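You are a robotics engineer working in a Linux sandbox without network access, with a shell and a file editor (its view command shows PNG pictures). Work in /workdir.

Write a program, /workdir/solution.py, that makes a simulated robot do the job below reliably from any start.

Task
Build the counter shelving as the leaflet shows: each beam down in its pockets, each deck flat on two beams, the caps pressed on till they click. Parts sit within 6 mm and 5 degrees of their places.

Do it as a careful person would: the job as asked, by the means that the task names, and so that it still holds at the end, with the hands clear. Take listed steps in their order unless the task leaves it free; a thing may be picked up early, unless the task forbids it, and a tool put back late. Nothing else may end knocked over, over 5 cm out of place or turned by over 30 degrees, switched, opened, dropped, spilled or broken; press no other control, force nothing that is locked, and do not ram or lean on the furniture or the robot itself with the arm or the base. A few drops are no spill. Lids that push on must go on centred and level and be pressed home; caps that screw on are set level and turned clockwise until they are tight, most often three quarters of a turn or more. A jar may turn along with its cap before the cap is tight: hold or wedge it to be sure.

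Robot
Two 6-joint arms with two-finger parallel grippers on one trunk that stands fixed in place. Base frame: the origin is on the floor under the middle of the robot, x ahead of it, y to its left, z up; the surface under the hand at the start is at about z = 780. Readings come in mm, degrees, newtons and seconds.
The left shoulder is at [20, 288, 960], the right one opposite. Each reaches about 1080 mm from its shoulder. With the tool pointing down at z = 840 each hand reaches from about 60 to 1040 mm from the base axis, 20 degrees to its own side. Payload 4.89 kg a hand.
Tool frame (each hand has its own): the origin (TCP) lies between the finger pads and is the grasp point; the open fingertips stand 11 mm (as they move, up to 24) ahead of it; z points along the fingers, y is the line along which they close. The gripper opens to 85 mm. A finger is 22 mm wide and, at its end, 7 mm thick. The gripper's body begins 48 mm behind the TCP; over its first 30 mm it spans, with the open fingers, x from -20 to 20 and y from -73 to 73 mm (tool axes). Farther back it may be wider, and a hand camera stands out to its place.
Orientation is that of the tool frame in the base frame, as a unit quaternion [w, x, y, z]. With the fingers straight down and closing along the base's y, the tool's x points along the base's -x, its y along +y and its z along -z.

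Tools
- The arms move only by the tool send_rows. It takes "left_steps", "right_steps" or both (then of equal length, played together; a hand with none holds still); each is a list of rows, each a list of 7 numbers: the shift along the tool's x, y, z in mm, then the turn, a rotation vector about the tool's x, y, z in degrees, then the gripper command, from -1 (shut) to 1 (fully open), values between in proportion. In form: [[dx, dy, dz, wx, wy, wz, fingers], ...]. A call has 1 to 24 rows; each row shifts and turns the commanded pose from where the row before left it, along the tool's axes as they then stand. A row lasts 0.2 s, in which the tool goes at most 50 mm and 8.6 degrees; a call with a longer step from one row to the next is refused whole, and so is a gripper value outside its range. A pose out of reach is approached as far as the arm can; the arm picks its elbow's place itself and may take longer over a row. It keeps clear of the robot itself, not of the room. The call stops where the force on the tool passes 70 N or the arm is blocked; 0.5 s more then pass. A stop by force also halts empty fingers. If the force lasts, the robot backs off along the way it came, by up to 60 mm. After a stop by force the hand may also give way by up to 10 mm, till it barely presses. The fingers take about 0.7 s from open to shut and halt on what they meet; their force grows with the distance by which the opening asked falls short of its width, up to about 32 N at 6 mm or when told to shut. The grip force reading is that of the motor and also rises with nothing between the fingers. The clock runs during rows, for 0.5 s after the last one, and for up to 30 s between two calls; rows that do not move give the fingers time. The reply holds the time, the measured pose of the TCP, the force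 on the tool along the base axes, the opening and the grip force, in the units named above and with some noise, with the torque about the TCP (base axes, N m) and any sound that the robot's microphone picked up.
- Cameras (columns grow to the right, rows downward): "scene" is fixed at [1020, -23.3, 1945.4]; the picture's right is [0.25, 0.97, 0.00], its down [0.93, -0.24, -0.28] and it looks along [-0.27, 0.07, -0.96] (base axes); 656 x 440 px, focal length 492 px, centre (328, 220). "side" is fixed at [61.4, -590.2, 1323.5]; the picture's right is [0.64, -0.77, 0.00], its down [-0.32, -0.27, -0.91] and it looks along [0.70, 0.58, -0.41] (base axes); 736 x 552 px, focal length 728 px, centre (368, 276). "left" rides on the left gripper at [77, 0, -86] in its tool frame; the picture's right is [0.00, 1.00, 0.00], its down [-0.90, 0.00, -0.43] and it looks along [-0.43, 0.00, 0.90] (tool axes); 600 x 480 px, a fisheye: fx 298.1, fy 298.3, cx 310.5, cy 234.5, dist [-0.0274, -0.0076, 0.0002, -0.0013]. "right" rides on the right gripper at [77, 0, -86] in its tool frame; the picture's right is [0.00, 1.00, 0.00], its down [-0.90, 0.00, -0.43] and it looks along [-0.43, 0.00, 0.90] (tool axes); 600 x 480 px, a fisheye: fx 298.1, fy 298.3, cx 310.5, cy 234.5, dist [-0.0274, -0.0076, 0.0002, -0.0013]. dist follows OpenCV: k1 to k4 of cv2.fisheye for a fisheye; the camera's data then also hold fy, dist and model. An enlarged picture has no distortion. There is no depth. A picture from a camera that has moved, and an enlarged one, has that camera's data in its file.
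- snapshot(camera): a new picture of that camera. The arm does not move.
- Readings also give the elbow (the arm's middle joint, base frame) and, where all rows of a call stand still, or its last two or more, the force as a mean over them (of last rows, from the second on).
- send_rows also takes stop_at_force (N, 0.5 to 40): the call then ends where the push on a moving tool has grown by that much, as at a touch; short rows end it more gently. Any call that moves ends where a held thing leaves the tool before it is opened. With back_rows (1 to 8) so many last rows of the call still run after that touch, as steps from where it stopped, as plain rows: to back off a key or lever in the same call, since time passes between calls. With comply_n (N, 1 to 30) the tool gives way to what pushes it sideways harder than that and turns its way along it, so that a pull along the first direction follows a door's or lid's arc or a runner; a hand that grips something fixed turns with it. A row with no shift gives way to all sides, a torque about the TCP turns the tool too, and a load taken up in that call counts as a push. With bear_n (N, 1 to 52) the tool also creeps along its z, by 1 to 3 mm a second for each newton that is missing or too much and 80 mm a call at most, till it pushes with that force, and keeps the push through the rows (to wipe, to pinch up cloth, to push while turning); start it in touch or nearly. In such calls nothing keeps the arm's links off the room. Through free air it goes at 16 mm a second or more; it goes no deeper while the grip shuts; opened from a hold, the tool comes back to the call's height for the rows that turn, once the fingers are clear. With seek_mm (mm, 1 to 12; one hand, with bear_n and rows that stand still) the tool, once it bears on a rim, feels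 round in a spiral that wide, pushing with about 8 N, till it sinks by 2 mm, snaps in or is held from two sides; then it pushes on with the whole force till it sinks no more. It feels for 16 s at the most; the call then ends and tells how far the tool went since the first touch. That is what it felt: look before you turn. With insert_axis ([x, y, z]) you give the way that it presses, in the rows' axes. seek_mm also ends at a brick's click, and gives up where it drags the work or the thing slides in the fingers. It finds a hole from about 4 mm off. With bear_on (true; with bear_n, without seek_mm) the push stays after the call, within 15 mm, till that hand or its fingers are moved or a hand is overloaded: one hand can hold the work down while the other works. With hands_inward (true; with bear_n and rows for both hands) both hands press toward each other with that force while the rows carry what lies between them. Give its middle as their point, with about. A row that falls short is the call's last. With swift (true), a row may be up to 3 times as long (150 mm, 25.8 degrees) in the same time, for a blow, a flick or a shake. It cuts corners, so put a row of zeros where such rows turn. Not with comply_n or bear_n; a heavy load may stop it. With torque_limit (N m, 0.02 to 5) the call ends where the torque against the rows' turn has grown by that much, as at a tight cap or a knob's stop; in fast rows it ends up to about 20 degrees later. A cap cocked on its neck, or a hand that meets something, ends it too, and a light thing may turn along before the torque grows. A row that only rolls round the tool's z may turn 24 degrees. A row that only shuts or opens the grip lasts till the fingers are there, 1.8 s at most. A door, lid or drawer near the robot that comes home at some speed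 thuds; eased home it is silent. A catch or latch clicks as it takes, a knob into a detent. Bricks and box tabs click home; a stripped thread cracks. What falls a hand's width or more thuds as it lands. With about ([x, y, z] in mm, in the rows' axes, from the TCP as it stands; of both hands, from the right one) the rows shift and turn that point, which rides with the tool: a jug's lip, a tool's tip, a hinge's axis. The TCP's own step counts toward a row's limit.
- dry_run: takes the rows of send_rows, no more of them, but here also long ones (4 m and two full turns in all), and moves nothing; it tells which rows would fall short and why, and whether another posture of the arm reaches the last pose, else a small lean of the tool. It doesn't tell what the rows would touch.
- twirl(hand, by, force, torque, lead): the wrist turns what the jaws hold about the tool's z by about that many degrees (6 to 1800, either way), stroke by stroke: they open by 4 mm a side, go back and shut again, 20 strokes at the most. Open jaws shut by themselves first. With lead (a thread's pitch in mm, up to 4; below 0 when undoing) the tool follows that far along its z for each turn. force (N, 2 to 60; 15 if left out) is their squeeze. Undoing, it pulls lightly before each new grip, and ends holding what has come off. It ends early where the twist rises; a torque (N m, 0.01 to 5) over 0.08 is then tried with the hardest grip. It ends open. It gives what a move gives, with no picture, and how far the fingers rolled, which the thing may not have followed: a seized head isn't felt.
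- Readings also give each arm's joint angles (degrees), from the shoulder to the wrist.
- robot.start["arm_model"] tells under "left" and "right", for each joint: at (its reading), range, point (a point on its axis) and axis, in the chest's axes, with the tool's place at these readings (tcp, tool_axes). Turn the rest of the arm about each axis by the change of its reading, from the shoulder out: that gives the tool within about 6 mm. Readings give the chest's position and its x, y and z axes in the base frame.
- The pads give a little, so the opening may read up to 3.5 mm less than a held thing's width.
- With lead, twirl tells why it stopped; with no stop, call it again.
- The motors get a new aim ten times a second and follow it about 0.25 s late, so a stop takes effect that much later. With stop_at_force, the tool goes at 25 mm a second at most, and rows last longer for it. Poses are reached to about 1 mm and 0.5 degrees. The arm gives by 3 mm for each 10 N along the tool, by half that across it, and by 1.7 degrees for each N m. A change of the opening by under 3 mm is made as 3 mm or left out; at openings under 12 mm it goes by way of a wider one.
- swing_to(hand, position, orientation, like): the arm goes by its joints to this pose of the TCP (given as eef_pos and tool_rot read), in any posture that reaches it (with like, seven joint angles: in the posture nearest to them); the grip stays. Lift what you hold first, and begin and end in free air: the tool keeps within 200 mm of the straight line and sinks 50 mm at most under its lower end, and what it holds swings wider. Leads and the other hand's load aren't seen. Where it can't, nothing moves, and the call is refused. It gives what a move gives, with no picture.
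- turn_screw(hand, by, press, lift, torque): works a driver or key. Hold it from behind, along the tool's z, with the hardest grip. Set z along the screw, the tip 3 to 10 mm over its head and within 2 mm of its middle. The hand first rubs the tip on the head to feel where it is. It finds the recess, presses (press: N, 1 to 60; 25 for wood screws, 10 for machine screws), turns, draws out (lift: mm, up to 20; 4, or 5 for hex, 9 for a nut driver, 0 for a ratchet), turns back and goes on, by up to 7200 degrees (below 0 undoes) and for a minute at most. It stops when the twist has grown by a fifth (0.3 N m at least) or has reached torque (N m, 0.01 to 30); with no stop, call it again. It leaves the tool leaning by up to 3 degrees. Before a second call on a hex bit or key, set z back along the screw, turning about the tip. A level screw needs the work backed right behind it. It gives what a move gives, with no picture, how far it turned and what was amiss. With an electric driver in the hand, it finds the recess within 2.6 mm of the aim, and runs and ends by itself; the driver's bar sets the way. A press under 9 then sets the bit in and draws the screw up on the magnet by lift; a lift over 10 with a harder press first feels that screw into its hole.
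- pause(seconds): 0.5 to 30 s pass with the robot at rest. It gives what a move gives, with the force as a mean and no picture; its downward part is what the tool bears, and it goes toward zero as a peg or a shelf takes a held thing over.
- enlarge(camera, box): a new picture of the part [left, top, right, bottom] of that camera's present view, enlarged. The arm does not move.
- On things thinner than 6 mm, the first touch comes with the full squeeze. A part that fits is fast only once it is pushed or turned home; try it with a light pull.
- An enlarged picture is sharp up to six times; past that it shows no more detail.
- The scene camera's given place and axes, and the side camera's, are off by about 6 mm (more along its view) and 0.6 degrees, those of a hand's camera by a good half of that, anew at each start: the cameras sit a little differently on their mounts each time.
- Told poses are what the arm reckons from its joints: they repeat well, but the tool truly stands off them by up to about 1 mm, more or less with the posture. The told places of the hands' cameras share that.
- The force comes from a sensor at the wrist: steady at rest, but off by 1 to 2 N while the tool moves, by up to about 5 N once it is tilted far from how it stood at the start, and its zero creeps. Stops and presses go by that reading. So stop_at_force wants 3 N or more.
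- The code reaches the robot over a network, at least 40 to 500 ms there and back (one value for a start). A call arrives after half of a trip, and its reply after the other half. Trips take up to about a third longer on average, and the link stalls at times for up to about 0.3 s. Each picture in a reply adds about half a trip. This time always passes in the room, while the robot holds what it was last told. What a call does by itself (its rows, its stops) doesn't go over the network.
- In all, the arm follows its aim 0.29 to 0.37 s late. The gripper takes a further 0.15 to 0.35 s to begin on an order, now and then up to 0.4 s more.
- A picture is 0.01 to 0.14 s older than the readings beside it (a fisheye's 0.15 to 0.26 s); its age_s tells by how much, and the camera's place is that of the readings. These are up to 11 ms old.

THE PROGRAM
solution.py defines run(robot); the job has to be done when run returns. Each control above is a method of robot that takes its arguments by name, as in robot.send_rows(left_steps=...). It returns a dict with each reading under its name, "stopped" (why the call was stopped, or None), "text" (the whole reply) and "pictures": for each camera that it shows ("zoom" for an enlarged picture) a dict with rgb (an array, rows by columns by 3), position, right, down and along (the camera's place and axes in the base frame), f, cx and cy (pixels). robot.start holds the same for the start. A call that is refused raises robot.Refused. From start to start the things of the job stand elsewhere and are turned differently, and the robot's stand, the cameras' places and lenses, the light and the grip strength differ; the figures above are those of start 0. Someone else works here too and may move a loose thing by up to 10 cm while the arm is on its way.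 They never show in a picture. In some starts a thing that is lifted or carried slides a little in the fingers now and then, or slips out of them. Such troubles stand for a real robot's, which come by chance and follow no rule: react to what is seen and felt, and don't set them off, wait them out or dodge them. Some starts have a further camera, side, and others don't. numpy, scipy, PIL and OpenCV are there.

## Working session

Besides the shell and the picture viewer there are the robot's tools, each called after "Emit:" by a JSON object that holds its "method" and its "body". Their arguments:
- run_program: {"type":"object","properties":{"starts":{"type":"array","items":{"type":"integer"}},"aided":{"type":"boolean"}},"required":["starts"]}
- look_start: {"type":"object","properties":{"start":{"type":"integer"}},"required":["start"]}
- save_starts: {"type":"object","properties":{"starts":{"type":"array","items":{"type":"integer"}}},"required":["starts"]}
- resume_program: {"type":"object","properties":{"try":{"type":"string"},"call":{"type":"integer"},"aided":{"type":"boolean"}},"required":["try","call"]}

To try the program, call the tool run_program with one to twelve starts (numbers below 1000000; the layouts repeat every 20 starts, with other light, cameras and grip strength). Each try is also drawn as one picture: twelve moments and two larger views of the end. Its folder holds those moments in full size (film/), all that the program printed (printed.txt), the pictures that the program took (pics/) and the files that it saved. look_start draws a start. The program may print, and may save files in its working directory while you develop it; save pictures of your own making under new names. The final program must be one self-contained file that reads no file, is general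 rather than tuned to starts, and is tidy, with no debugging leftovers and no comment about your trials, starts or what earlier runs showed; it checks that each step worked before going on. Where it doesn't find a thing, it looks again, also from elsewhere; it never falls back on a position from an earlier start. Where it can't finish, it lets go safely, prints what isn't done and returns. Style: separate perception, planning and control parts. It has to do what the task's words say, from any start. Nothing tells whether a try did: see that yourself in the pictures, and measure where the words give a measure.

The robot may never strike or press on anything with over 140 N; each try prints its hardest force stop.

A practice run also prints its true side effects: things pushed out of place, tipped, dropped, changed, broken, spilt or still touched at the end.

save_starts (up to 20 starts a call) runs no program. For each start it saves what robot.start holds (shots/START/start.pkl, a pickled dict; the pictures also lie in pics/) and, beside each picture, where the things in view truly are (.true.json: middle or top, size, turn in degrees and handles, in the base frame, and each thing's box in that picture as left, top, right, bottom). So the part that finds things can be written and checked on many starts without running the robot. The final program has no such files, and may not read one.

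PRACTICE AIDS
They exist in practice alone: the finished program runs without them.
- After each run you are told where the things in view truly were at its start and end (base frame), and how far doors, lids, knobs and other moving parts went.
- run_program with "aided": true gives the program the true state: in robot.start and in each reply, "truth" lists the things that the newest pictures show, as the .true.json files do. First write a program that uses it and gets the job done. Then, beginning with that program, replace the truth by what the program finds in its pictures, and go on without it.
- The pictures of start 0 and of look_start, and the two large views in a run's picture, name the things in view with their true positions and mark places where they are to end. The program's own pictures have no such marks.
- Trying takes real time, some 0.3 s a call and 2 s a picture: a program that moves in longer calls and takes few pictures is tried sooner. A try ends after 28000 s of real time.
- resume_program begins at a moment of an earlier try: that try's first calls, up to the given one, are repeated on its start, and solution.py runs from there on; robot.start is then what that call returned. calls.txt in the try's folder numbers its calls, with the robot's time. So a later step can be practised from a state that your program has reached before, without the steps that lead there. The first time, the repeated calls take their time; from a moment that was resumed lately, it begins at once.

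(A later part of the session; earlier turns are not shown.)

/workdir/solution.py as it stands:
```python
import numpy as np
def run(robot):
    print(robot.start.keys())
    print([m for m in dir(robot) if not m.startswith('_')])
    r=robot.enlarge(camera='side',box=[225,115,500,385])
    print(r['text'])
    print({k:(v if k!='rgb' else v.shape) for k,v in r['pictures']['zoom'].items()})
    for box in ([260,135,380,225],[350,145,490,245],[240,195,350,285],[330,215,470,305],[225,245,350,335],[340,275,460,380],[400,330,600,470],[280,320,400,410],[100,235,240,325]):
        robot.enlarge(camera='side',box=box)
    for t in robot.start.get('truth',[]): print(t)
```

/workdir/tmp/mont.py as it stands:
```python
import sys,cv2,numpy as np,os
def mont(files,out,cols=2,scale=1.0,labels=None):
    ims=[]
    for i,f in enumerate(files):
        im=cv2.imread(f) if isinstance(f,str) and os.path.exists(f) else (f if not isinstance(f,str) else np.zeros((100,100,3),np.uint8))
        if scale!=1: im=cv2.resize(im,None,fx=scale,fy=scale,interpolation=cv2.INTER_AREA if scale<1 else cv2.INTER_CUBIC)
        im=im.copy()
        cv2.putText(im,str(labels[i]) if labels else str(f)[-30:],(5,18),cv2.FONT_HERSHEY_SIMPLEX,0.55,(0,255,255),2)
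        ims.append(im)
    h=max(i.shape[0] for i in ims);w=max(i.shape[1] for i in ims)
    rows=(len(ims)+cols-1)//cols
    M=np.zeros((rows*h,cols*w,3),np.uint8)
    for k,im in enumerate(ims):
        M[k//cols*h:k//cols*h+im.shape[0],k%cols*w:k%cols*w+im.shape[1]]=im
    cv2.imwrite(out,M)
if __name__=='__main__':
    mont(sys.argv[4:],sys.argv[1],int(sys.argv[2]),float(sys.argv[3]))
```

View /workdir/tmp/m1.png

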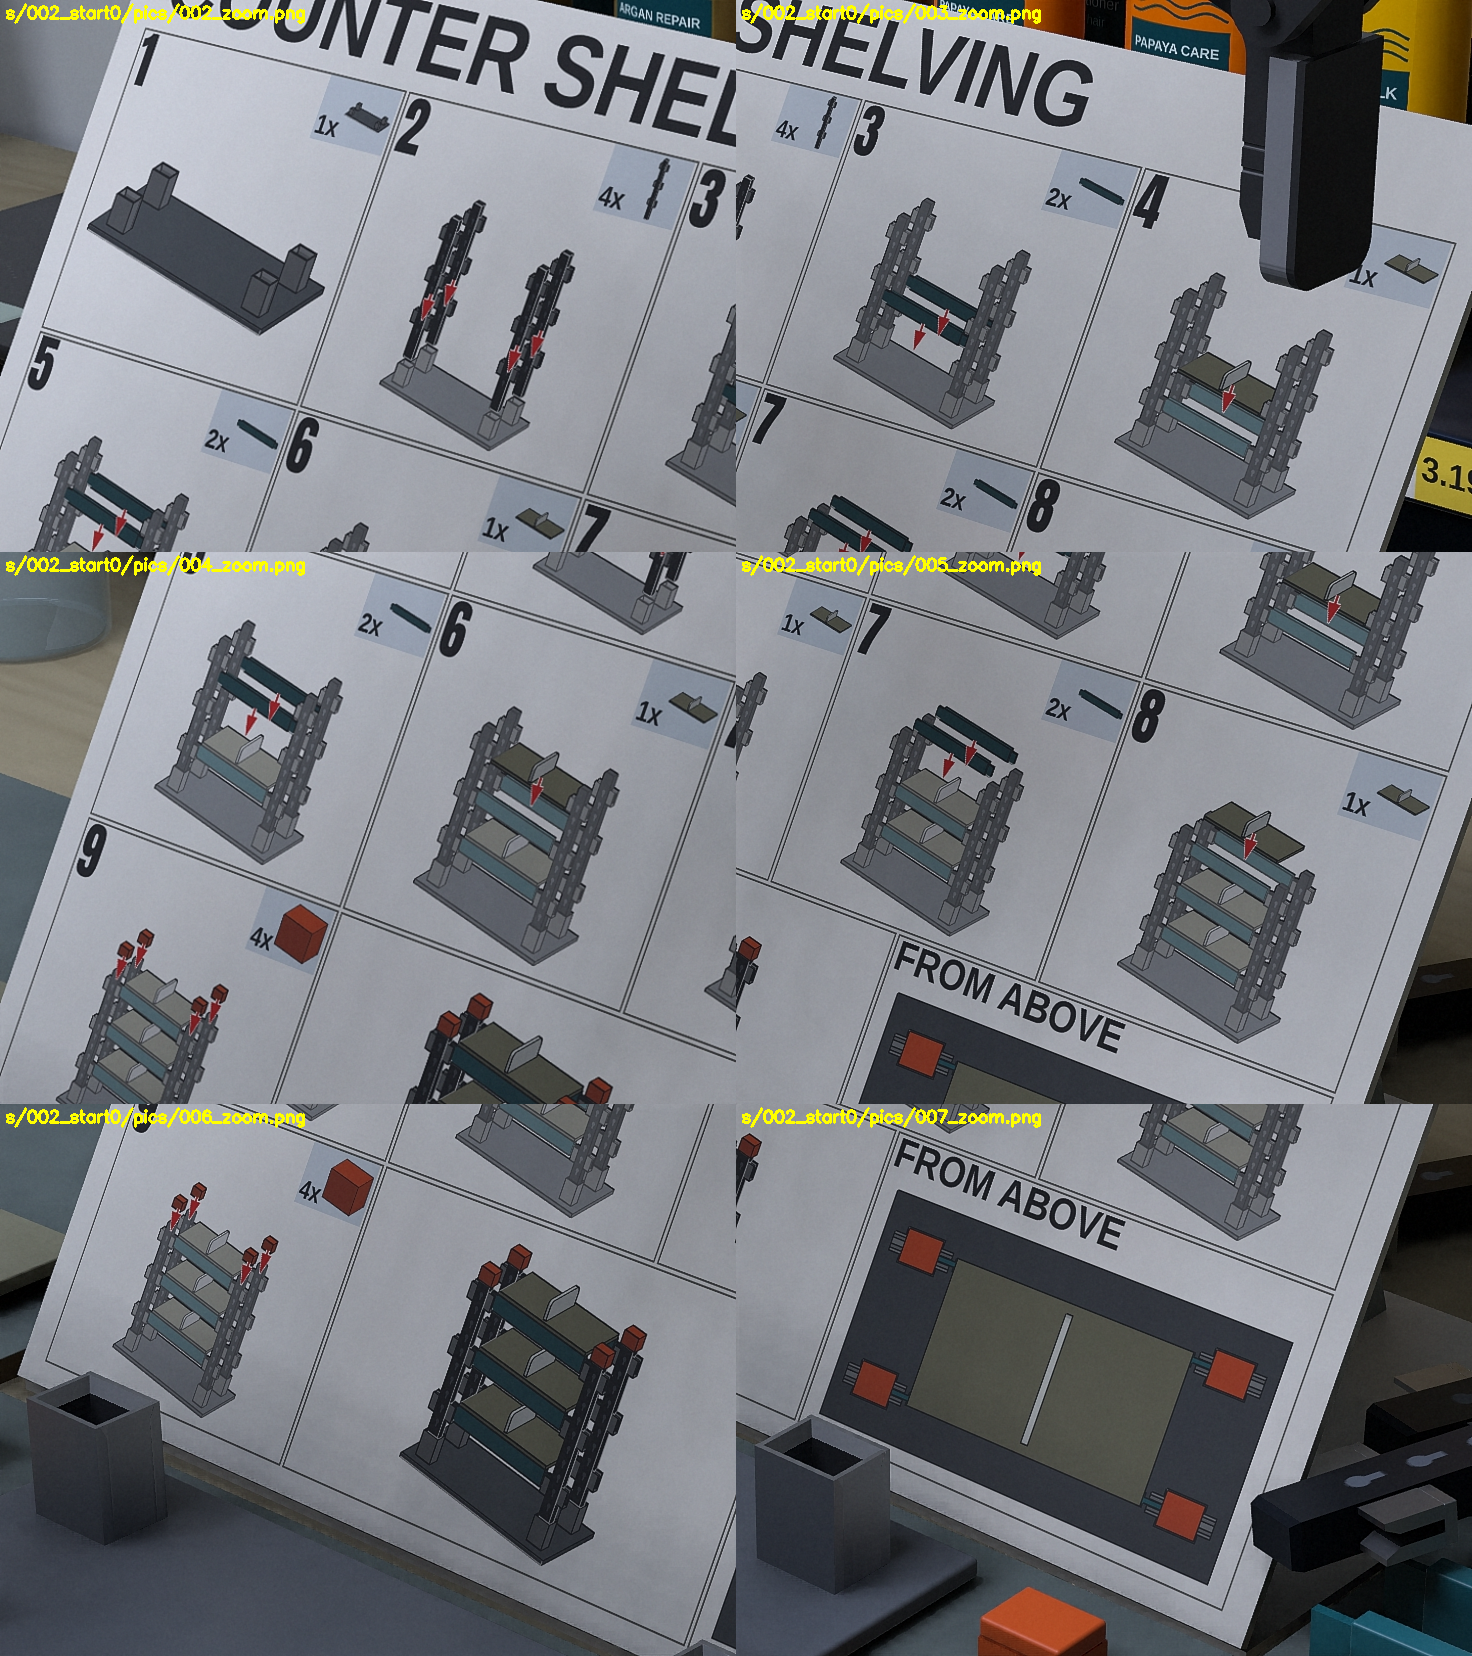

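```bash
cd /workdir; python3 tmp/mont.py tmp/m1.png 2 1 $(ls runs/002_start0/pics/*zoom*.png | sed -n 8,10p)
```

```text
(no output)
```

View /workdir/tmp/m1.png

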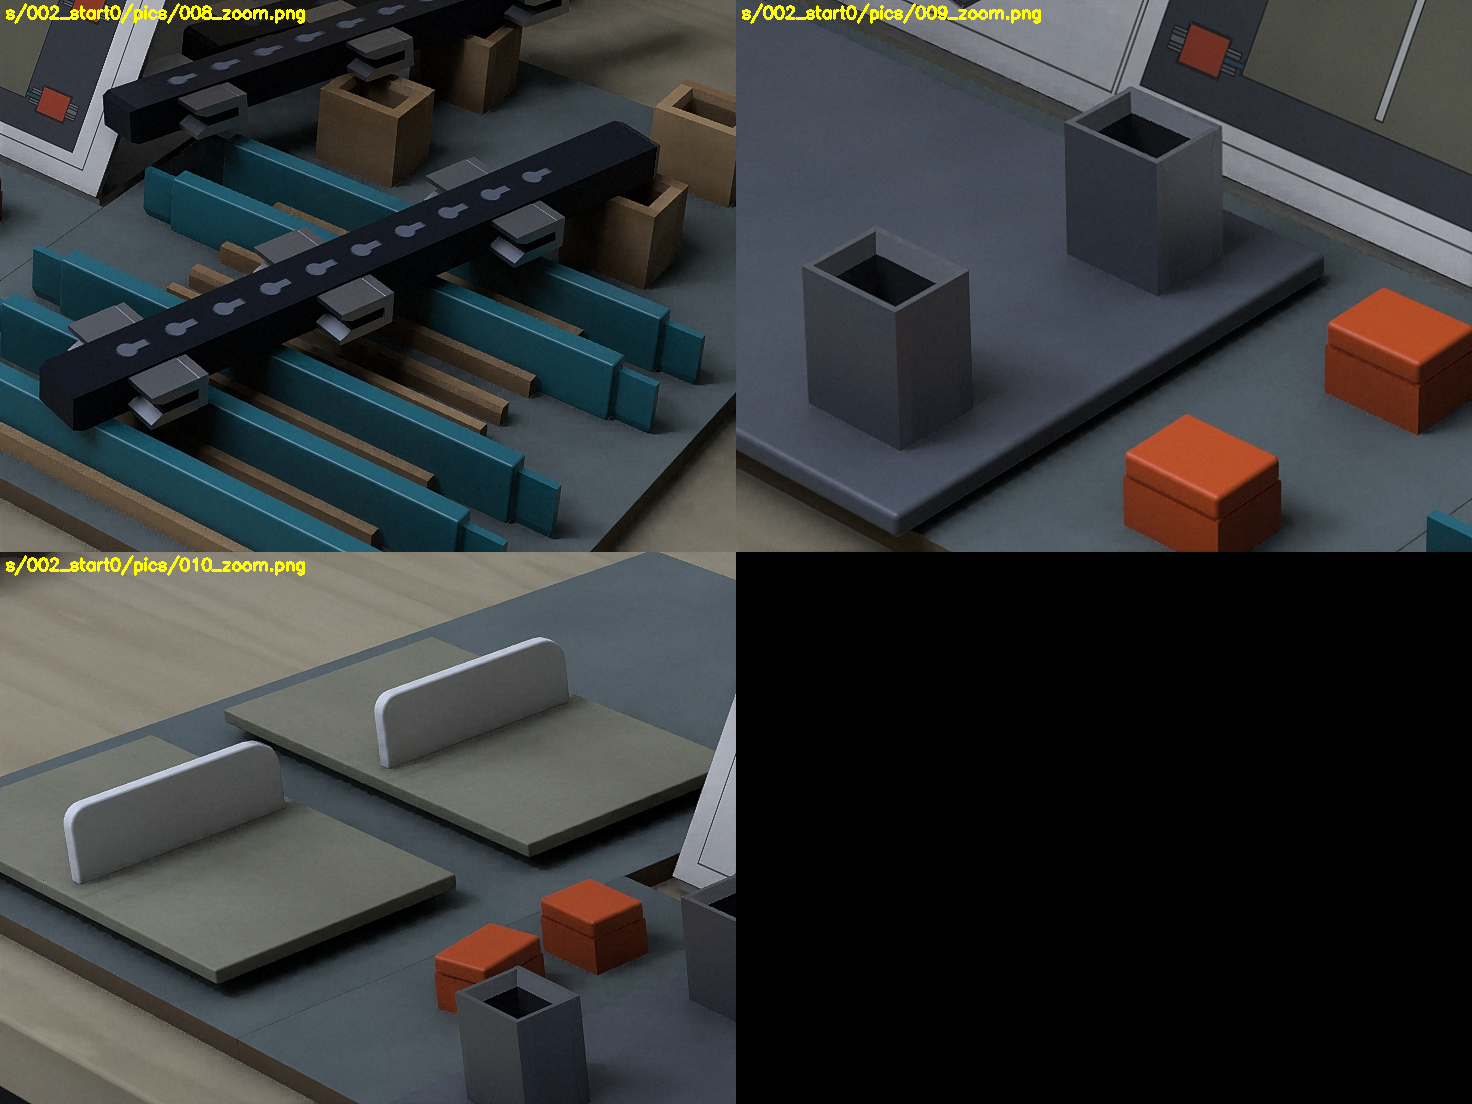

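Emit:
{"method": "look_start", "body": {"start": 7}}

```text
time_s: 0.0
left_eef_pos: [585.3, 164.4, 1090.2]
left_tool_rot: [0.0, 0.001, 1.0, 0.0]
left_ft_force: [0.0, 0.0, 0.0]
left_wrist_torque: [0.0, 0.0, 0.0]
left_grip_width: 85.1
left_gripper_force: 0.1
left_joint angles: [12.7, 10.7, 0.0, 85.9, 96.6, 90.0, 12.5]
left_elbow: [135.9, 396.0, 1378.0]
right_eef_pos: [641.1, -313.9, 1094.7]
right_tool_rot: [0.0, 0.001, 1.0, 0.0]
right_ft_force: [0.0, 0.0, 0.0]
right_wrist_torque: [0.0, 0.0, 0.0]
right_grip_width: 85.1
right_gripper_force: 0.1
right_joint angles: [-2.7, 11.6, 0.0, 84.2, 95.8, 90.0, -2.7]
right_elbow: [145.9, -416.9, 1376.0]
chest position: [-0.0, -0.0, 960.3]
chest axes: [[1.0, -0.0004, 0.0], [0.0004, 1.0, 0.0], [0.0, 0.0, 1.0]]
pictures: runs/003_start7/pics/000_scene.png, runs/003_start7/pics/000_right.png, runs/003_start7/pics/000_left.png, runs/003_start7/pics/000_side.png
```

View /workdir/runs/003_start7/pics/000_scene.png

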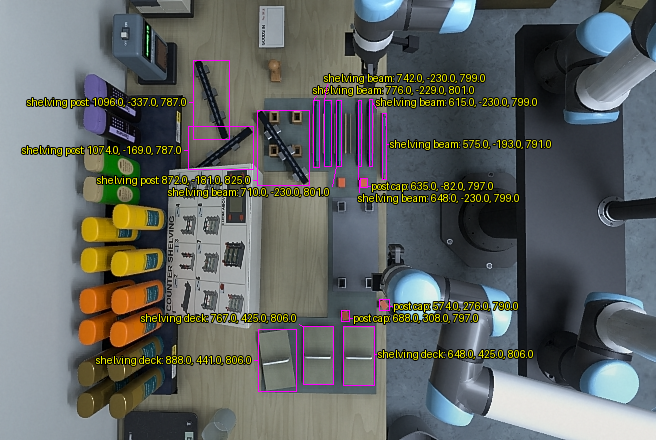

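```bash
cd /workdir; python3 - <<'E'
import pickle,numpy as np
for s in range(20):
    d=pickle.load(open(f'shots/{s}/start.pkl','rb'))
    p=d['pictures']
    print(s,list(p), d['left_eef_pos'],d['right_eef_pos'],d['chest position'],np.round(d['chest axes'][0],3),'scene',p['scene']['position'],np.round(p['scene']['along'],2),p['scene']['f'],p['scene']['rgb'].shape[:2], 'L',p['left']['f'],p['left']['rgb'].shape[:2],p['left'].get('model'))
E
```

```text
0 ['scene', 'right', 'left', 'side'] [544.3, 133.6, 1148.6] [551.5, -318.9, 1141.7] [0.0, 0.0, 959.9] [ 1. -0.  0.] scene [1020.   -23.3 1945.4] [-0.27  0.07 -0.96] 491.9 (440, 656) L 298.1 (480, 600) fisheye
1 ['scene', 'right', 'left', 'side'] [468.5, 74.5, 1143.9] [483.1, -283.8, 1174.4] [0.0, -0.0, 960.1] [1. 0. 0.] scene [1080.2 -325.4 1993.3] [-0.24  0.22 -0.94] 450.2 (440, 656) L 298.1 (480, 600) fisheye
2 ['scene', 'right', 'left', 'side'] [534.4, 170.3, 1159.7] [522.1, -346.0, 1148.3] [-0.1, 0.0, 960.0] [ 1. -0.  0.] scene [ 584.4  328.4 1924.1] [ 0.16 -0.32 -0.93] 377.5 (440, 656) L 298.1 (480, 600) fisheye
3 ['scene', 'right', 'left', 'side'] [535.3, 166.7, 1172.5] [543.2, -275.5, 1180.4] [0.1, -0.0, 959.9] [ 1. -0.  0.] scene [ 836.2  -36.5 1948.8] [-0.08  0.02 -1.  ] 423.2 (440, 656) L 298.1 (480, 600) fisheye
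4 ['scene', 'right', 'left', 'side'] [463.8, 96.0, 1176.3] [647.9, -457.2, 1097.9] [-0.1, 0.1, 959.8] [ 1. -0.  0.] scene [ 827.    -4.  2022.4] [-0.13  0.02 -0.99] 484.5 (440, 656) L 298.1 (480, 600) fisheye
5 ['scene', 'right', 'left', 'side'] [541.8, 144.2, 1103.0] [572.5, -353.1, 1092.7] [-0.1, 0.0, 960.1] [ 1. -0.  0.] scene [ 531.4 -109.4 2027.8] [ 0.16  0.06 -0.98] 441.7 (440, 656) L 298.1 (480, 600) fisheye
6 ['scene', 'right', 'left', 'side'] [543.8, 136.0, 1049.4] [590.8, -418.7, 1071.9] [0.0, 0.1, 960.0] [1. 0. 0.] scene [ 886.5 -316.4 2291.2] [-0.12  0.2  -0.97] 604.4 (440, 656) L 298.1 (480, 600) fisheye
7 ['scene', 'right', 'left', 'side'] [585.3, 164.4, 1090.2] [641.1, -313.9, 1094.7] [-0.0, -0.0, 960.3] [ 1. -0.  0.] scene [ 702.1   63.6 2026.6] [ 0.04 -0.03 -1.  ] 414.3 (440, 656) L 298.1 (480, 600) fisheye
8 ['scene', 'right', 'left', 'side'] [534.4, 171.4, 1105.7] [517.8, -315.8, 1118.6] [-0.1, 0.1, 959.9] [1. 0. 0.] scene [ 813.1 -105.  1988.4] [-0.09  0.1  -0.99] 433.0 (440, 656) L 298.1 (480, 600) fisheye
9 ['scene', 'right', 'left', 'side'] [549.1, 113.5, 1083.5] [575.5, -363.3, 1180.3] [-0.0, 0.0, 960.2] [ 1. -0.  0.] scene [1100.8   -5.1 1885.2] [-0.36 -0.01 -0.93] 499.2 (440, 656) L 298.1 (480, 600) fisheye
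10 ['scene', 'right', 'left', 'side'] [386.7, 32.0, 1185.3] [558.4, -364.7, 1112.9] [0.0, -0.0, 960.0] [1. 0. 0.] scene [ 850.   -92.3 2006.9] [-0.12  0.   -0.99] 505.1 (440, 656) L 298.1 (480, 600) fisheye
11 ['scene', 'right', 'left', 'side'] [534.3, 168.8, 1145.0] [530.0, -334.3, 1124.2] [-0.0, 0.0, 959.9] [1. 0. 0.] scene [ 590.3  187.5 2008.5] [ 0.14 -0.19 -0.97] 451.6 (440, 656) L 298.1 (480, 600) fisheye
12 ['scene', 'right', 'left', 'side'] [540.5, 149.2, 1166.9] [622.6, -485.5, 1121.8] [-0.0, -0.0, 960.0] [ 1. -0.  0.] scene [1090.8 -366.2 2242.5] [-0.25  0.21 -0.94] 604.4 (440, 656) L 298.1 (480, 600) fisheye
13 ['scene', 'right', 'left', 'side'] [586.4, 123.3, 1099.1] [489.8, -271.9, 1151.2] [-0.0, 0.1, 960.1] [1. 0. 0.] scene [ 591.9  179.7 1947.4] [ 0.18 -0.2  -0.96] 455.8 (440, 656) L 298.1 (480, 600) fisheye
14 ['scene', 'right', 'left', 'side'] [541.3, 145.2, 1119.9] [674.0, -416.8, 1051.3] [0.2, -0.0, 960.0] [1. 0. 0.] scene [1204.2 -944.7 1899.5] [-0.32  0.59 -0.74] 598.0 (440, 656) L 298.1 (480, 600) fisheye
15 ['scene', 'right', 'left', 'side'] [541.3, 145.1, 1105.1] [634.1, -481.6, 1115.5] [0.0, 0.0, 960.3] [ 1. -0.  0.] scene [ 978.5 -259.  2266.7] [-0.15  0.13 -0.98] 604.4 (440, 656) L 298.1 (480, 600) fisheye
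16 ['scene', 'right', 'left', 'side'] [543.6, 137.6, 1161.1] [499.1, -353.3, 1086.8] [-0.0, -0.1, 959.9] [1. 0. 0.] scene [ 662.9 -124.3 2130. ] [ 0.09  0.02 -1.  ] 503.9 (440, 656) L 298.1 (480, 600) fisheye
17 ['scene', 'right', 'left', 'side'] [644.8, 269.2, 1071.0] [531.0, -181.3, 1128.8] [-0.0, 0.0, 959.9] [1. 0. 0.] scene [ 882.6   92.4 1927.4] [-0.13  0.05 -0.99] 456.7 (440, 656) L 298.1 (480, 600) fisheye
18 ['scene', 'right', 'left', 'side'] [664.0, 307.3, 1100.4] [516.7, -218.3, 1119.9] [0.1, -0.0, 960.0] [ 1. -0.  0.] scene [1223.9 -208.5 1783.7] [-0.45  0.27 -0.85] 479.9 (440, 656) L 298.1 (480, 600) fisheye
19 ['scene', 'right', 'left', 'side'] [542.1, 143.2, 1106.4] [528.5, -321.7, 1167.5] [0.1, 0.1, 960.0] [ 1. -0.  0.] scene [ 744.2  369.9 1891.7] [ 0.02 -0.31 -0.95] 383.4 (440, 656) L 298.1 (480, 600) fisheye
```

Emit:
{"method": "save_starts", "body": {"starts": [20,21,27,39,47,1019]}}

```text
shots/20: start.pkl, pics/000_scene.true.json, pics/000_right.true.json, pics/000_left.true.json, pics/000_side.true.json
shots/21: start.pkl, pics/000_scene.true.json, pics/000_right.true.json, pics/000_left.true.json, pics/000_side.true.json
shots/27: start.pkl, pics/000_scene.true.json, pics/000_right.true.json, pics/000_left.true.json, pics/000_side.true.json
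shots/39: start.pkl, pics/000_scene.true.json, pics/000_right.true.json, pics/000_left.true.json, pics/000_side.true.json
shots/47: start.pkl, pics/000_scene.true.json, pics/000_right.true.json, pics/000_left.true.json, pics/000_side.true.json
shots/1019: start.pkl, pics/000_scene.true.json, pics/000_right.true.json, pics/000_left.true.json, pics/000_side.true.json
```

```bash
cd /workdir; pip list 2>/dev/null | head -30; which gcc g++ cc clang; python3 - <<'E'
import json,glob,pickle
for s in [0,20,1,21,7,27,47,19,39,1019]:
    th={}
    for f in glob.glob(f'/workdir/shots/{s}/pics/*.true.json'):
        for t in json.load(open(f))['things']:
            th[(t['name'],tuple(t['centre']))]=t
    d=pickle.load(open(f'shots/{s}/start.pkl','rb'))
    print(s,[(c,p['f'],p['rgb'].shape[:2]) for c,p in d['pictures'].items()],d['left_eef_pos'], d['pictures']['scene']['position'])
    for n in ['shelving post']:
        print('  ',n.split()[1],' | '.join('%d %d %d y%d t%d'%(*th[k]['centre'],th[k]['yaw'],th[k]['tilt']) for k in sorted(th) if k[0]==n))
E
```

```text
0 [('scene', 491.9, (440, 656)), ('right', 298.1, (480, 600)), ('left', 298.1, (480, 600)), ('side', 728.2, (552, 736))] [544.3, 133.6, 1148.6] [1020.   -23.3 1945.4]
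   post 726 -234 821 y72 t92 | 866 -162 825 y68 t92 | 956 -131 794 y-108 t87 | 980 3 789 y-117 t89
20 [('scene', 604.4, (440, 656)), ('right', 298.1, (480, 600)), ('left', 298.1, (480, 600)), ('side', 758.3, (552, 736))] [460.4, 114.5, 1170.6] [ 882.5   30.5 2333.2]
   post 734 -198 817 y-114 t90 | 862 -171 825 y63 t90 | 956 -131 794 y-108 t87 | 980 3 789 y-117 t89
1 [('scene', 450.2, (440, 656)), ('right', 298.1, (480, 600)), ('left', 298.1, (480, 600)), ('side', 758.3, (552, 736))] [468.5, 74.5, 1143.9] [1080.2 -325.4 1993.3]
   post 766 -180 816 y43 t97 | 857 -544 802 y77 t90 | 964 -234 790 y173 t90 | 1010 -113 787 y-175 t90
21 [('scene', 506.3, (440, 656)), ('right', 298.1, (480, 600)), ('left', 298.1, (480, 600)), ('side', 626.8, (552, 736))] [550.4, 108.7, 1109.1] [1146.8 -253.1 1983.2]
   post 769 -178 817 y42 t96 | 857 -544 802 y78 t90 | 964 -235 790 y173 t90 | 1009 -114 787 y-176 t90
7 [('scene', 414.3, (440, 656)), ('right', 298.1, (480, 600)), ('left', 298.1, (480, 600)), ('side', 610.9, (552, 736))] [585.3, 164.4, 1090.2] [ 702.1   63.6 2026.6]
   post 872 -181 825 y-146 t90 | 1010 46 787 y153 t90 | 1074 -169 787 y128 t90 | 1096 -337 787 y-160 t90
27 [('scene', 455.0, (440, 656)), ('right', 298.1, (480, 600)), ('left', 298.1, (480, 600)), ('side', 758.3, (552, 736))] [627.8, 211.9, 1111.7] [ 849.    13.1 2026.7]
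   post 872 -181 825 y-146 t90 | 1010 46 787 y153 t90 | 1074 -169 787 y128 t90 | 1096 -337 787 y-160 t90
47 [('scene', 450.0, (440, 656)), ('right', 298.1, (480, 600)), ('left', 298.1, (480, 600)), ('side', 758.3, (552, 736))] [539.0, 154.4, 1087.8] [ 503.9  107.3 1990.7]
   post 872 -181 825 y-146 t90 | 1010 46 787 y153 t90 | 1074 -169 787 y128 t90 | 1096 -337 787 y-160 t90
19 [('scene', 383.4, (440, 656)), ('right', 298.1, (480, 600)), ('left', 298.1, (480, 600)), ('side', 632.0, (552, 736))] [542.1, 143.2, 1106.4] [ 744.2  369.9 1891.7]
   post 765 -250 816 y179 t90 | 856 -157 811 y-156 t100 | 859 -264 913 y96 t0
39 [('scene', 486.3, (440, 656)), ('right', 298.1, (480, 600)), ('left', 298.1, (480, 600)), ('side', 758.3, (552, 736))] [547.6, 120.2, 1129.7] [ 885.3 -182.1 1906.5]
   post 766 -249 816 y179 t90 | 856 -156 811 y-156 t100 | 859 -264 913 y96 t0
1019 [('scene', 460.2, (440, 656)), ('right', 298.1, (480, 600)), ('left', 298.1, (480, 600)), ('side', 648.5, (552, 736))] [618.5, 220.7, 1088.7] [ 512.8 -193.8 1876.1]
   post 765 -250 816 y179 t90 | 856 -157 811 y-156 t100 | 859 -264 913 y96 t0which: no gcc in (/usr/local/sbin:/usr/local/bin:/usr/sbin:/usr/bin:/sbin:/bin)
which: no g++ in (/usr/local/sbin:/usr/local/bin:/usr/sbin:/usr/bin:/sbin:/bin)
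which: no cc in (/usr/local/sbin:/usr/local/bin:/usr/sbin:/usr/bin:/sbin:/bin)
which: no clang in (/usr/local/sbin:/usr/local/bin:/usr/sbin:/usr/bin:/sbin:/bin)
```

```bash
mkdir -p /workdir/src && cd /workdir && cat > src/a_geometry.py <<'E'
import itertools
import math

import cv2
import numpy as np
from scipy import ndimage, optimize
from scipy.spatial.transform import Rotation

X, Y, Z = np.eye(3)


def unit(v):
    v = np.asarray(v, float)
    return v / max(np.linalg.norm(v), 1e-12)


def rot(axis, degrees):
    return rot_vec(unit(axis) * degrees)


def rot_vec(degrees):
    return cv2.Rodrigues(np.radians(np.asarray(degrees, float)))[0]


def turn_of(matrix):
    """Rotation vector of a matrix, in degrees."""
    return np.degrees(Rotation.from_matrix(matrix).as_rotvec())


def angle_between(a, b):
    return math.degrees(math.acos(np.clip(np.dot(unit(a), unit(b)), -1, 1)))


def pose(position=(0, 0, 0), rotation=None):
    T = np.eye(4)
    T[:3, 3] = position
    if rotation is not None:
        T[:3, :3] = rotation
    return T


def inv(T):
    return pose(-T[:3, :3].T @ T[:3, 3], T[:3, :3].T)


def apply(T, points):
    return np.asarray(points, float) @ T[:3, :3].T + T[:3, 3]


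def shifted(T, shift):
    return pose(T[:3, 3] + shift, T[:3, :3])


def axes_zy(z, y):
    """Rotation whose z is given and whose y lies nearest to the given one."""
    z = unit(z)
    x = unit(np.cross(y, z))
    return np.column_stack([x, np.cross(z, x), z])


def blend(A, B, t):
    turn = turn_of(A[:3, :3].T @ B[:3, :3])
    return pose(A[:3, 3] + t * (B[:3, 3] - A[:3, 3]), A[:3, :3] @ rot_vec(t * turn))


def gap(A, B):
    """Distance in mm and angle in degrees between two poses."""
    cosine = (np.trace(A[:3, :3].T @ B[:3, :3]) - 1) / 2
    return float(np.linalg.norm(A[:3, 3] - B[:3, 3])), math.degrees(math.acos(np.clip(cosine, -1, 1)))


def wrap(degrees):
    return (degrees + 180.0) % 360.0 - 180.0
E
cat > tmp/kin0.py <<'E'
exec(open('/workdir/src/a_geometry.py').read())
class Kin:
    def __init__(s,side):
        s.m = 1.0 if side=='right' else -1.0
        s.base=np.array([60,-420.,960])
    def fk(s,q):
        a,b,c,d,e,f=np.radians(q)
        u=np.array([math.cos(a),math.sin(a),0]);n=np.array([-math.sin(a),math.cos(a),0])
        dirn=lambda t: math.sin(t)*u+math.cos(t)*Z
        el=s.base+7*n+425*dirn(b); w1=el+392*dirn(b+c); w2=w1+127*n
        k=dirn(b+c-d+math.pi/2); w3=w2+100*k
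        z=math.cos(e)*n+math.sin(e)*np.cross(n,k)
        x0=-k; y0=np.cross(z,x0)
        x=math.cos(f)*x0+math.sin(f)*y0; y=np.cross(z,x)
        T=pose(w3+242*z,np.column_stack([x,y,z]))
        if s.m<0:
            M=np.diag([1,-1,1,1.]); T=M@T@M
        return T
import pickle
for st in list(range(8)):
    d=pickle.load(open(f'/workdir/shots/{st}/start.pkl','rb'))
    for side in ('left','right'):
        q=np.array(d['arm_model'][side]['at'])[[0,1,3,4,5,6]]
        T=Kin(side).fk(q)
        w,x,y,z=d[side+'_tool_rot']
        R=Rotation.from_quat([x,y,z,w]).as_matrix()
        print(st,side,np.round(T[:3,3]-d[side+'_eef_pos'],1),np.round(turn_of(R.T@T[:3,:3]),2), np.round(T[:3,3]-[0,0,960]-d['arm_model'][side]['tcp'],1), np.round(d['chest axes'][0],4))
E
python3 tmp/kin0.py
```

```text
0 left [-0.   0.2 -0. ] [ 0.03 -0.    0.01] [ 0.1 -0.   0.1] [ 1.e+00 -4.e-04  0.e+00]
0 right [ 0.2  0.3 -0.1] [-0.    0.    0.02] [ 0. -0.  0.] [ 1.e+00 -4.e-04  0.e+00]
1 left [-0.  -0.1 -0.1] [ 0.01  0.02 -0.  ] [-0.  -0.1 -0. ] [1. 0. 0.]
1 right [ 0.  -0.2  0.1] [-0.01  0.02  0.02] [ 0.  -0.1 -0. ] [1. 0. 0.]
2 left [-0.1  0.3 -0.3] [ 0.01  0.06 -0.01] [-0. -0.  0.] [ 1.e+00 -4.e-04  0.e+00]
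2 right [0.  0.1 0. ] [-0.04  0.02  0.01] [-0.1 -0.   0. ] [ 1.e+00 -4.e-04  0.e+00]
3 left [-0.2  0.2 -0.1] [ 0.05 -0.01  0.02] [-0.  -0.   0.1] [ 1.e+00 -4.e-04  0.e+00]
3 right [ 0.1 -0.  -0.1] [-0.   -0.02 -0.07] [-0.  -0.   0.1] [ 1.e+00 -4.e-04  0.e+00]
4 left [-0.1  0.  -0.1] [ 0.04 -0.02 -0.04] [-0.  0.  0.] [ 1.e+00 -4.e-04  0.e+00]
4 right [0.1 0.3 0.2] [0.02 0.01 0.03] [ 0.  -0.   0.1] [ 1.e+00 -4.e-04  0.e+00]
5 left [-0.2  0.1 -0.1] [ 0.01 -0.01 -0.08] [-0.  -0.1  0. ] [ 1.e+00 -4.e-04  0.e+00]
5 right [-0.   0.3 -0. ] [-0.02 -0.02  0.01] [-0.  0. -0.] [ 1.e+00 -4.e-04  0.e+00]
6 left [ 0.1 -0.  -0. ] [-0.04  0.04  0.01] [-0.  -0.   0.1] [1. 0. 0.]
6 right [ 0.  0. -0.] [-0.01 -0.04 -0.04] [0.  0.  0.1] [1. 0. 0.]
7 left [-0.3  0.2  0.2] [0.04 0.02 0.01] [ 0.  -0.   0.1] [ 1.e+00 -4.e-04  0.e+00]
7 right [0.3 0.3 0. ] [-0.01 -0.   -0.05] [0.1 0.1 0. ] [ 1.e+00 -4.e-04  0.e+00]
```

```bash
cd /workdir && cat > src/b_kinematics.py <<'E'


# ---------------------------------------------------------------- arm kinematics

class Kinematics:
    """Closed-form model of one arm. The left arm is the right one's mirror image."""

    UPPER, FORE, OFFSET, WRIST, HAND = 425.0, 392.0, 134.0, 100.0, 242.0
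    LOW = np.array([-168.0, -93.0, 6.0, -63.0, -167.0, -172.0])
    HIGH = np.array([168.0, 110.0, 161.0, 270.0, 167.0, 172.0])

    def __init__(self, side, start):
        self.flip = np.array([1.0, 1.0 if side == "right" else -1.0, 1.0])
        self.base = (np.array(start["arm_model"][side]["point"][0]) + start["chest position"]) * self.flip

    def chain(self, q):
        """Tool pose, and the joint points with the directions n (pitch axes) and k (wrist link)."""
        a, b, c, d, e, f = np.radians(q)
        u, n = np.array([math.cos(a), math.sin(a), 0.0]), np.array([-math.sin(a), math.cos(a), 0.0])
        t = b + c - d + math.pi / 2
        elbow = self.base + self.UPPER * (math.sin(b) * u + math.cos(b) * Z)
        wrist = elbow + self.FORE * (math.sin(b + c) * u + math.cos(b + c) * Z)
        k = math.sin(t) * u + math.cos(t) * Z
        across = math.cos(t) * u - math.sin(t) * Z
        flange = wrist + self.OFFSET * n + self.WRIST * k
        z = math.cos(e) * n + math.sin(e) * across
        side = math.cos(e) * across - math.sin(e) * n
        x, y = -math.cos(f) * k - math.sin(f) * side, math.sin(f) * k - math.cos(f) * side
        m = self.flip
        T = pose((flange + self.HAND * z) * m, np.column_stack([x * m, y * m * m[1], z * m]))
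        return T, [v * m for v in (self.base, elbow, wrist, flange, n, k)]

    def forward(self, q):
        return self.chain(q)[0]

    def inverse(self, T):
        """The joint angles (up to two wrist postures) that reach a tool pose."""
        m = self.flip
        p, x, z = T[:3, 3] * m, T[:3, 0] * m, T[:3, 2] * m
        dx, dy, dz = p - self.HAND * z - self.base
        if dx * dx + dy * dy < (self.OFFSET + 20) ** 2:
            return []
        r = math.sqrt(dx * dx + dy * dy - self.OFFSET ** 2)
        a = math.atan2(dy, dx) - math.atan2(self.OFFSET, r)
        u, n = np.array([math.cos(a), math.sin(a), 0.0]), np.array([-math.sin(a), math.cos(a), 0.0])
        found = []
        for sign in (1.0, -1.0):
            e = sign * math.acos(np.clip(z @ n, -1, 1))
            t = math.atan2(-z[2] * sign, (z @ u) * sign)
            ru, rz = r - self.WRIST * math.sin(t), dz - self.WRIST * math.cos(t)
            cosine = (ru * ru + rz * rz - self.UPPER ** 2 - self.FORE ** 2) / (2 * self.UPPER * self.FORE)
            if abs(cosine) > 1:
                continue
            c = math.acos(cosine)
            b = math.atan2(ru, rz) - math.atan2(self.FORE * math.sin(c), self.UPPER + self.FORE * cosine)
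            k = math.sin(t) * u + math.cos(t) * Z
            side = math.cos(e) * (math.cos(t) * u - math.sin(t) * Z) - math.sin(e) * n
            q = np.degrees([a, b, c, b + c + math.pi / 2 - t, e, math.atan2(-x @ side, -x @ k)])
            q[3] = (q[3] + 76.5) % 360 - 76.5
            if np.all(q >= self.LOW) and np.all(q <= self.HIGH):
                found.append(q)
        return found

    def nearest(self, T, q):
        """The solution that the arm slides into from the posture q, or None."""
        return next((s for s in self.inverse(T) if s[4] * q[4] > 0), None)
E
cat > tmp/exp_base.py <<'E'

class XArm:
    def __init__(s,robot,side,st):
        s.robot,s.side,s.st=robot,side,st; s.kin=Kinematics(side,robot.start); s.g=1.0
    @property
    def r(s): return s.st['r']
    @property
    def T(s):
        w,x,y,z=s.r[s.side+'_tool_rot']
        return pose(s.r[s.side+'_eef_pos'],Rotation.from_quat([x,y,z,w]).as_matrix())
    @property
    def q(s): return np.array(s.r[s.side+'_joint angles'])[[0,1,3,4,5,6]]
    def rows(s,rows,**kw):
        for i in range(0,len(rows),24):
            s.st['r']=s.robot.send_rows(**{s.side+'_steps':[[float(v) for v in r] for r in rows[i:i+24]]},**kw)
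            if s.r['stopped']: print('stopped',s.r['stopped']); break
        return s.r
    def to(s,T,step=40,ang=7,**kw):
        A=s.T; d,a=gap(A,T); n=max(1,int(math.ceil(max(d/step,a/ang))))
        P=[blend(A,T,i/n) for i in range(n+1)]
        rows=[]
        for p,q in zip(P,P[1:]):
            D=inv(p)@q; rows.append([*D[:3,3],*turn_of(D[:3,:3]),s.g])
        s.rows(rows,**kw)
        print(s.side,'to',np.round(T[:3,3],1),'err',np.round(s.T[:3,3]-T[:3,3],1),round(gap(s.T,T)[1],2),'F',s.r[s.side+'_ft_force'],'t',s.r['time_s'])
    def grip(s,w):
        s.g=float(np.clip(w/42.5-1,-1,1)); s.rows([[0]*6+[s.g]])
        print('grip',w,s.r[s.side+'_grip_width'],s.r[s.side+'_gripper_force'],'t',s.r['time_s'])
CAM=pose([77,0,-86],np.column_stack([[0,1,0],[-0.9029,0,-0.4299],[-0.4299,0,0.9029]]))
def look_pose(target,direction,dist,right):
    z=unit(direction); y=unit(np.cross(z,right)); x=np.cross(y,z)
    return pose(np.array(target)-dist*z,np.column_stack([x,y,z]))@inv(CAM)
def down(p,yaw=0): return pose(p,rot(Z,yaw)@np.diag([-1.,1,-1]))
def zoom_at(robot,cam,C,f,cx,cy,pt,half,fish=True,asp=0.8):
    v=apply(inv(C),pt)
    if fish:
        th=math.atan2(math.hypot(v[0],v[1]),v[2]); rr=f*th*(1-0.0274*th**2); u=cx+rr*v[0]/math.hypot(v[0],v[1]+1e-9); w=cy+rr*v[1]/math.hypot(v[0],v[1]+1e-9)
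    else: u=cx+f*v[0]/v[2]; w=cy+f*v[1]/v[2]
    return robot.enlarge(camera=cam,box=[int(u-half),int(w-half*asp),int(u+half),int(w+half*asp)])
E
cat > tmp/e1.py <<'E'
import time
def run(robot):
    st={'r':robot.start}
    L,R=XArm(robot,'left',st),XArm(robot,'right',st)
    t0=time.time()
    R.to(down([620,-250,1050]))
    print(R.r['text'], R.r.keys(), R.r['pictures'].keys(), time.time()-t0)
    print(R.q, R.kin.inverse(R.T), L.q, L.kin.inverse(L.T))
    t0=time.time(); r=robot.snapshot(camera='right'); print(time.time()-t0, r['text'], r.keys())
    for box in ([160,114,460,354],[0,0,600,480],[50,100,250,260]):
        t0=time.time(); r=robot.enlarge(camera='right',box=box); print(time.time()-t0, r['text'], {k:(v if k!='rgb' else v.shape) for k,v in r['pictures']['zoom'].items()})
    # post and beam close-ups
    for tgt,d,dist,right,half in [([726,-234,821],[0.05,0,-1],300,Y,150),([680,-220,821],[0.05,0,-1],200,Y,70),([790,-260,821],[0.05,0,-1],200,Y,70),
            ([726,-234,821],[0.3,0.9,-0.7],280,[0.9,-0.3,0],150),([620,-315,799],[1,0,-0.35],200,Y,60),([620,-315,799],[0,1,-0.5],230,X,60)]:
        R.to(look_pose(tgt,d,dist,right))
        zoom_at(robot,'right',R.T@CAM,298.1,310.5,234.5,np.array(tgt),half)
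    R.to(down([620,-300,1100]))
    for tgt,d,dist,right,half in [([675,100,800],[0.05,0,-1],300,Y,150),([675,210,830],[0.0,0,-1],200,Y,80),([675,210,810],[1,0,-0.5],260,Y,80),([650,425,795],[1,0,-0.2],260,Y,110)]:
        L.to(look_pose(tgt,d,dist,right))
        zoom_at(robot,'left',L.T@CAM,298.1,310.5,234.5,np.array(tgt),half)
E
cat > tmp/x.sh <<'E'
#!/bin/bash
cd /workdir; cat src/a_geometry.py src/b_kinematics.py tmp/exp_base.py $1 > solution.py; python3 -m py_compile solution.py
E
chmod +x tmp/x.sh; tmp/x.sh tmp/e1.py
```

```text
(no output)
```

Emit:
{"method": "run_program", "body": {"starts": [0]}}

```text
start 0: the program ran to its end; ended at 42 s after 26 calls; force stops 0; side effects: none; picture: runs/005_start0/film.png
truly, at the start (base frame, mm): shelving post middle [956.0, -131.0, 794.0], turned -108.0 degrees; shelving post middle [980.0, 3.0, 789.0], turned -117.0 degrees; shelving post middle [726.0, -234.0, 821.0], turned 72.0 degrees; shelving post middle [866.0, -162.0, 825.0], turned 68.0 degrees; shelving beam middle [781.0, -230.0, 799.0], turned -90.0 degrees; shelving beam middle [747.0, -230.0, 799.0], turned -90.0 degrees; shelving beam middle [854.0, -363.0, 791.0], turned 0.0 degrees; shelving beam middle [681.0, -230.0, 799.0], turned -90.0 degrees; shelving beam middle [648.0, -230.0, 799.0], turned -90.0 degrees; shelving beam middle [615.0, -230.0, 799.0], turned -90.0 degrees; shelving deck middle [649.0, 425.0, 806.0], turned -90.0 degrees; shelving deck middle [765.0, 425.0, 806.0], turned -90.0 degrees; shelving deck middle [953.0, 409.0, 803.0], turned -142.0 degrees; post cap middle [660.0, 281.0, 797.0], turned 12.0 degrees; post cap middle [700.0, 282.0, 797.0], turned -90.0 degrees; post cap middle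 [635.0, -82.0, 797.0], turned -90.0 degrees
truly, at the end (base frame, mm): shelving post middle [956.0, -131.0, 794.0], turned -108.0 degrees; shelving post middle [980.0, 3.0, 789.0], turned -117.0 degrees; shelving post middle [726.0, -234.0, 821.0], turned 72.0 degrees; shelving post middle [866.0, -162.0, 825.0], turned 68.0 degrees; shelving beam middle [781.0, -230.0, 799.0], turned -90.0 degrees; shelving beam middle [747.0, -230.0, 799.0], turned -90.0 degrees; shelving beam middle [854.0, -363.0, 791.0], turned 0.0 degrees; shelving beam middle [681.0, -230.0, 799.0], turned -90.0 degrees; shelving beam middle [648.0, -230.0, 799.0], turned -90.0 degrees; shelving beam middle [615.0, -230.0, 799.0], turned -90.0 degrees; shelving deck middle [649.0, 425.0, 806.0], turned -90.0 degrees; shelving deck middle [765.0, 425.0, 806.0], turned -90.0 degrees; shelving deck middle [953.0, 409.0, 803.0], turned -142.0 degrees; post cap middle [660.0, 281.0, 797.0], turned 12.0 degrees; post cap middle [700.0, 282.0, 797.0], turned -90.0 degrees; post cap middle [635.0, -82.0, 797.0], turned -90.0 degrees
, 'right_gripper_force', 'right_joint angles', 'right_elbow', "right joints allow a turn about the tool's z of", 'chest position', 'chest axes', 'pictures']) dict_keys([]) 1.1630470752716064
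[  3.7  11.9  90.5 102.4  90.    3.8] [array([  3.69492749,  11.9278761 ,  90.46438441, 102.27790718,
        89.99261527,   3.69492012])] [16.8  7.4 81.3 88.7 90.  16.8] [array([16.79767624,  7.37433896, 81.27860632, 88.65294528, 90.        ,
       16.79767624]), array([  16.79767624,   39.01297187,   36.13580417,  255.14877604,
        -90.        , -163.20232376])]
0.8691432476043701 taken dict_keys(['stopped', 'text', 'taken', 'pictures'])
0.8007686138153076 1.68 times; it has an f, cx and cy of its own {'position': array([ 543.2, -250.3, 1135.8]), 'right': array([1.7e-03, 1.0e+00, 9.0e-04]), 'down': array([ 0.9027, -0.0019,  0.4303]), 'along': array([ 0.4303,  0.    , -0.9027]), 'f': 501.9, 'cx': 301.1, 'cy': 301.0, 'age_s': 0.232, 'rgb': (600, 600, 3)}
0.7596132755279541 0.47 times; it has an f, cx and cy of its own {'position': array([ 543.2, -250.3, 1135.8]), 'right': array([1.6e-03, 1.0e+00, 8.0e-04]), 'down': array([ 0.9027, -0.0018,  0.4303]), 'along': array([ 0.4303,  0.    , -0.9027]), 'f': 139.9, 'cx': 299.8, 'cy': 299.8, 'age_s': 0.257, 'rgb': (600, 600, 3)}
0.717318058013916 1.61 times; it has an f, cx and cy of its own {'position': array([ 543.2, -250.3, 1135.8]), 'right': array([1.7e-03, 1.0e+00, 8.0e-04]), 'down': array([ 0.9027, -0.0018,  0.4303]), 'along': array([ 0.4303,  0.    , -0.9027]), 'f': 480.8, 'cx': 699.2, 'cy': 450.5, 'age_s': 0.238, 'rgb': (600, 600, 3)}
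right to [ 749.1 -234.  1011.6] err [-0.6 -0.5  1.5] 0.17 F [0.1, 0.7, -0.7] t 5.3
right to [ 708.1 -220.   911.8] err [-0.3  0.6 -0.3] 0.0 F [0.2, 0.7, -0.7] t 7.4
right to [ 818.1 -260.   911.8] err [-0.3  0.4 -0.2] 0.0 F [0.0, 0.5, -0.9] t 9.4
right to [ 676.8 -381.5  895.3] err [-0.  -0.4 -0.2] 0.4 F [1.8, -0.7, -2.7] t 14.2
right to [ 546.5 -315.   859.2] err [ 0.1  0.1 -0.7] 0.0 F [1.0, -1.7, 1.8] t 20.2
right to [ 620.  -436.2  823.2] err [2.  1.5 5.4] 1.89 F [6.5, 6.3, 13.2] t 26.0
right to [ 620. -300. 1100.] err [ -2.5 -10.3  -0.6] 1.87 F [0.3, 0.0, -0.3] t 30.7
left to [698.1 100.  990.6] err [-0.5 -0.3  0.2] 0.0 F [0.0, -0.1, -0.4] t 32.9
left to [707.6 210.  919.2] err [ 0.2  0.6 -0.1] 0.0 F [0.6, -0.3, -0.7] t 35.0
left to [556.1 210.  905.9] err [ 0.1 -0.2  0.6] 0.0 F [1.0, -0.8, 1.5] t 38.4
left to [510.  425.  856.2] err [ 0.3 -0.2  0.9] 0.38 F [1.1, -1.0, 1.7] t 41.0
```

```bash
cd /workdir; head -c 1800 runs/005_start0/printed.txt; ls runs/005_start0/pics/*.png; python3 tmp/mont.py tmp/m1.png 3 1 $(ls runs/005_start0/pics/*zoom*.png | sed -n '4,9p')
```

```text
right to [ 620. -250. 1050.] err [ 0.4  0.5 -0.6] 0.11 F [0.2, -0.7, 0.4] t 1.8
time_s: 1.8
left_eef_pos: [544.4, 133.8, 1148.6]
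left_tool_rot: [0.0, 0.0, 1.0, 0.0]
left_ft_force: [0.5, 0.1, -0.6]
left_wrist_torque: [-0.01, 0.05, 0.0]
left_grip_width: 85.2
left_gripper_force: 0.1
left_joint angles: [16.8, 7.4, 0.0, 81.3, 88.7, 90.0, 16.8]
left_elbow: [110.0, 397.9, 1380.9]
right_eef_pos: [620.4, -249.5, 1049.4]
right_tool_rot: [-0.001, 0.0, 1.0, 0.0]
right_ft_force: [0.2, -0.7, 0.4]
right_wrist_torque: [0.09, 0.02, 0.01]
right_grip_width: 85.2
right_gripper_force: 0.0
right_joint angles: [3.7, 11.9, 0.0, 90.5, 102.4, 90.0, 3.8]
right_elbow: [147.0, -406.9, 1376.1]
right joints allow a turn about the tool's z of: [170.0, -170.0]
chest position: [0.1, 0.0, 959.9]
chest axes: [[1.0, 0.0001, 0.0], [-0.0001, 1.0, 0.0], [0.0, 0.0, 1.0]] dict_keys(['stopped', 'text', 'time_s', 'left_eef_pos', 'left_tool_rot', 'left_ft_force', 'left_wrist_torque', 'left_grip_width', 'left_gripper_force', 'left_joint angles', 'left_elbow', 'right_eef_pos', 'right_tool_rot', 'right_ft_force', 'right_wrist_torque', 'right_grip_width', 'right_gripper_force', 'right_joint angles', 'right_elbow', "right joints allow a turn about the tool's z of", 'chest position', 'chest axes', 'pictures']) dict_keys([]) 1.1630470752716064
[  3.7  11.9  90.5 102.4  90.    3.8] [array([  3.69492749,  11.9278761 ,  90.46438441, 102.27790718,
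        89.99261527,   3.69492012])] [16.8  7.4 81.3 88.7 90.  16.8] [array([16.79767624,  7.37433896, 81.27860632, 88.65294528, 90.        ,
       16.79767624]), array([  16.79767624,   39.01297187,   36.13580417,  255.14877604,
        -90.        , -163.20232376])]
0.8691432476043701 taken dict_keys(['stopped', 'text', 'taken', 'pictures'])
0.8007686138153076 1.68 times; it hasruns/005_start0/pics/000_left.png
runs/005_start0/pics/000_right.png
runs/005_start0/pics/000_scene.png
runs/005_start0/pics/000_side.png
runs/005_start0/pics/002_right.png
runs/005_start0/pics/003_zoom.png
runs/005_start0/pics/004_zoom.png
runs/005_start0/pics/005_zoom.png
runs/005_start0/pics/008_zoom.png
runs/005_start0/pics/010_zoom.png
runs/005_start0/pics/012_zoom.png
runs/005_start0/pics/015_zoom.png
runs/005_start0/pics/018_zoom.png
runs/005_start0/pics/021_zoom.png
runs/005_start0/pics/025_zoom.png
runs/005_start0/pics/027_zoom.png
runs/005_start0/pics/030_zoom.png
runs/005_start0/pics/032_zoom.png
```

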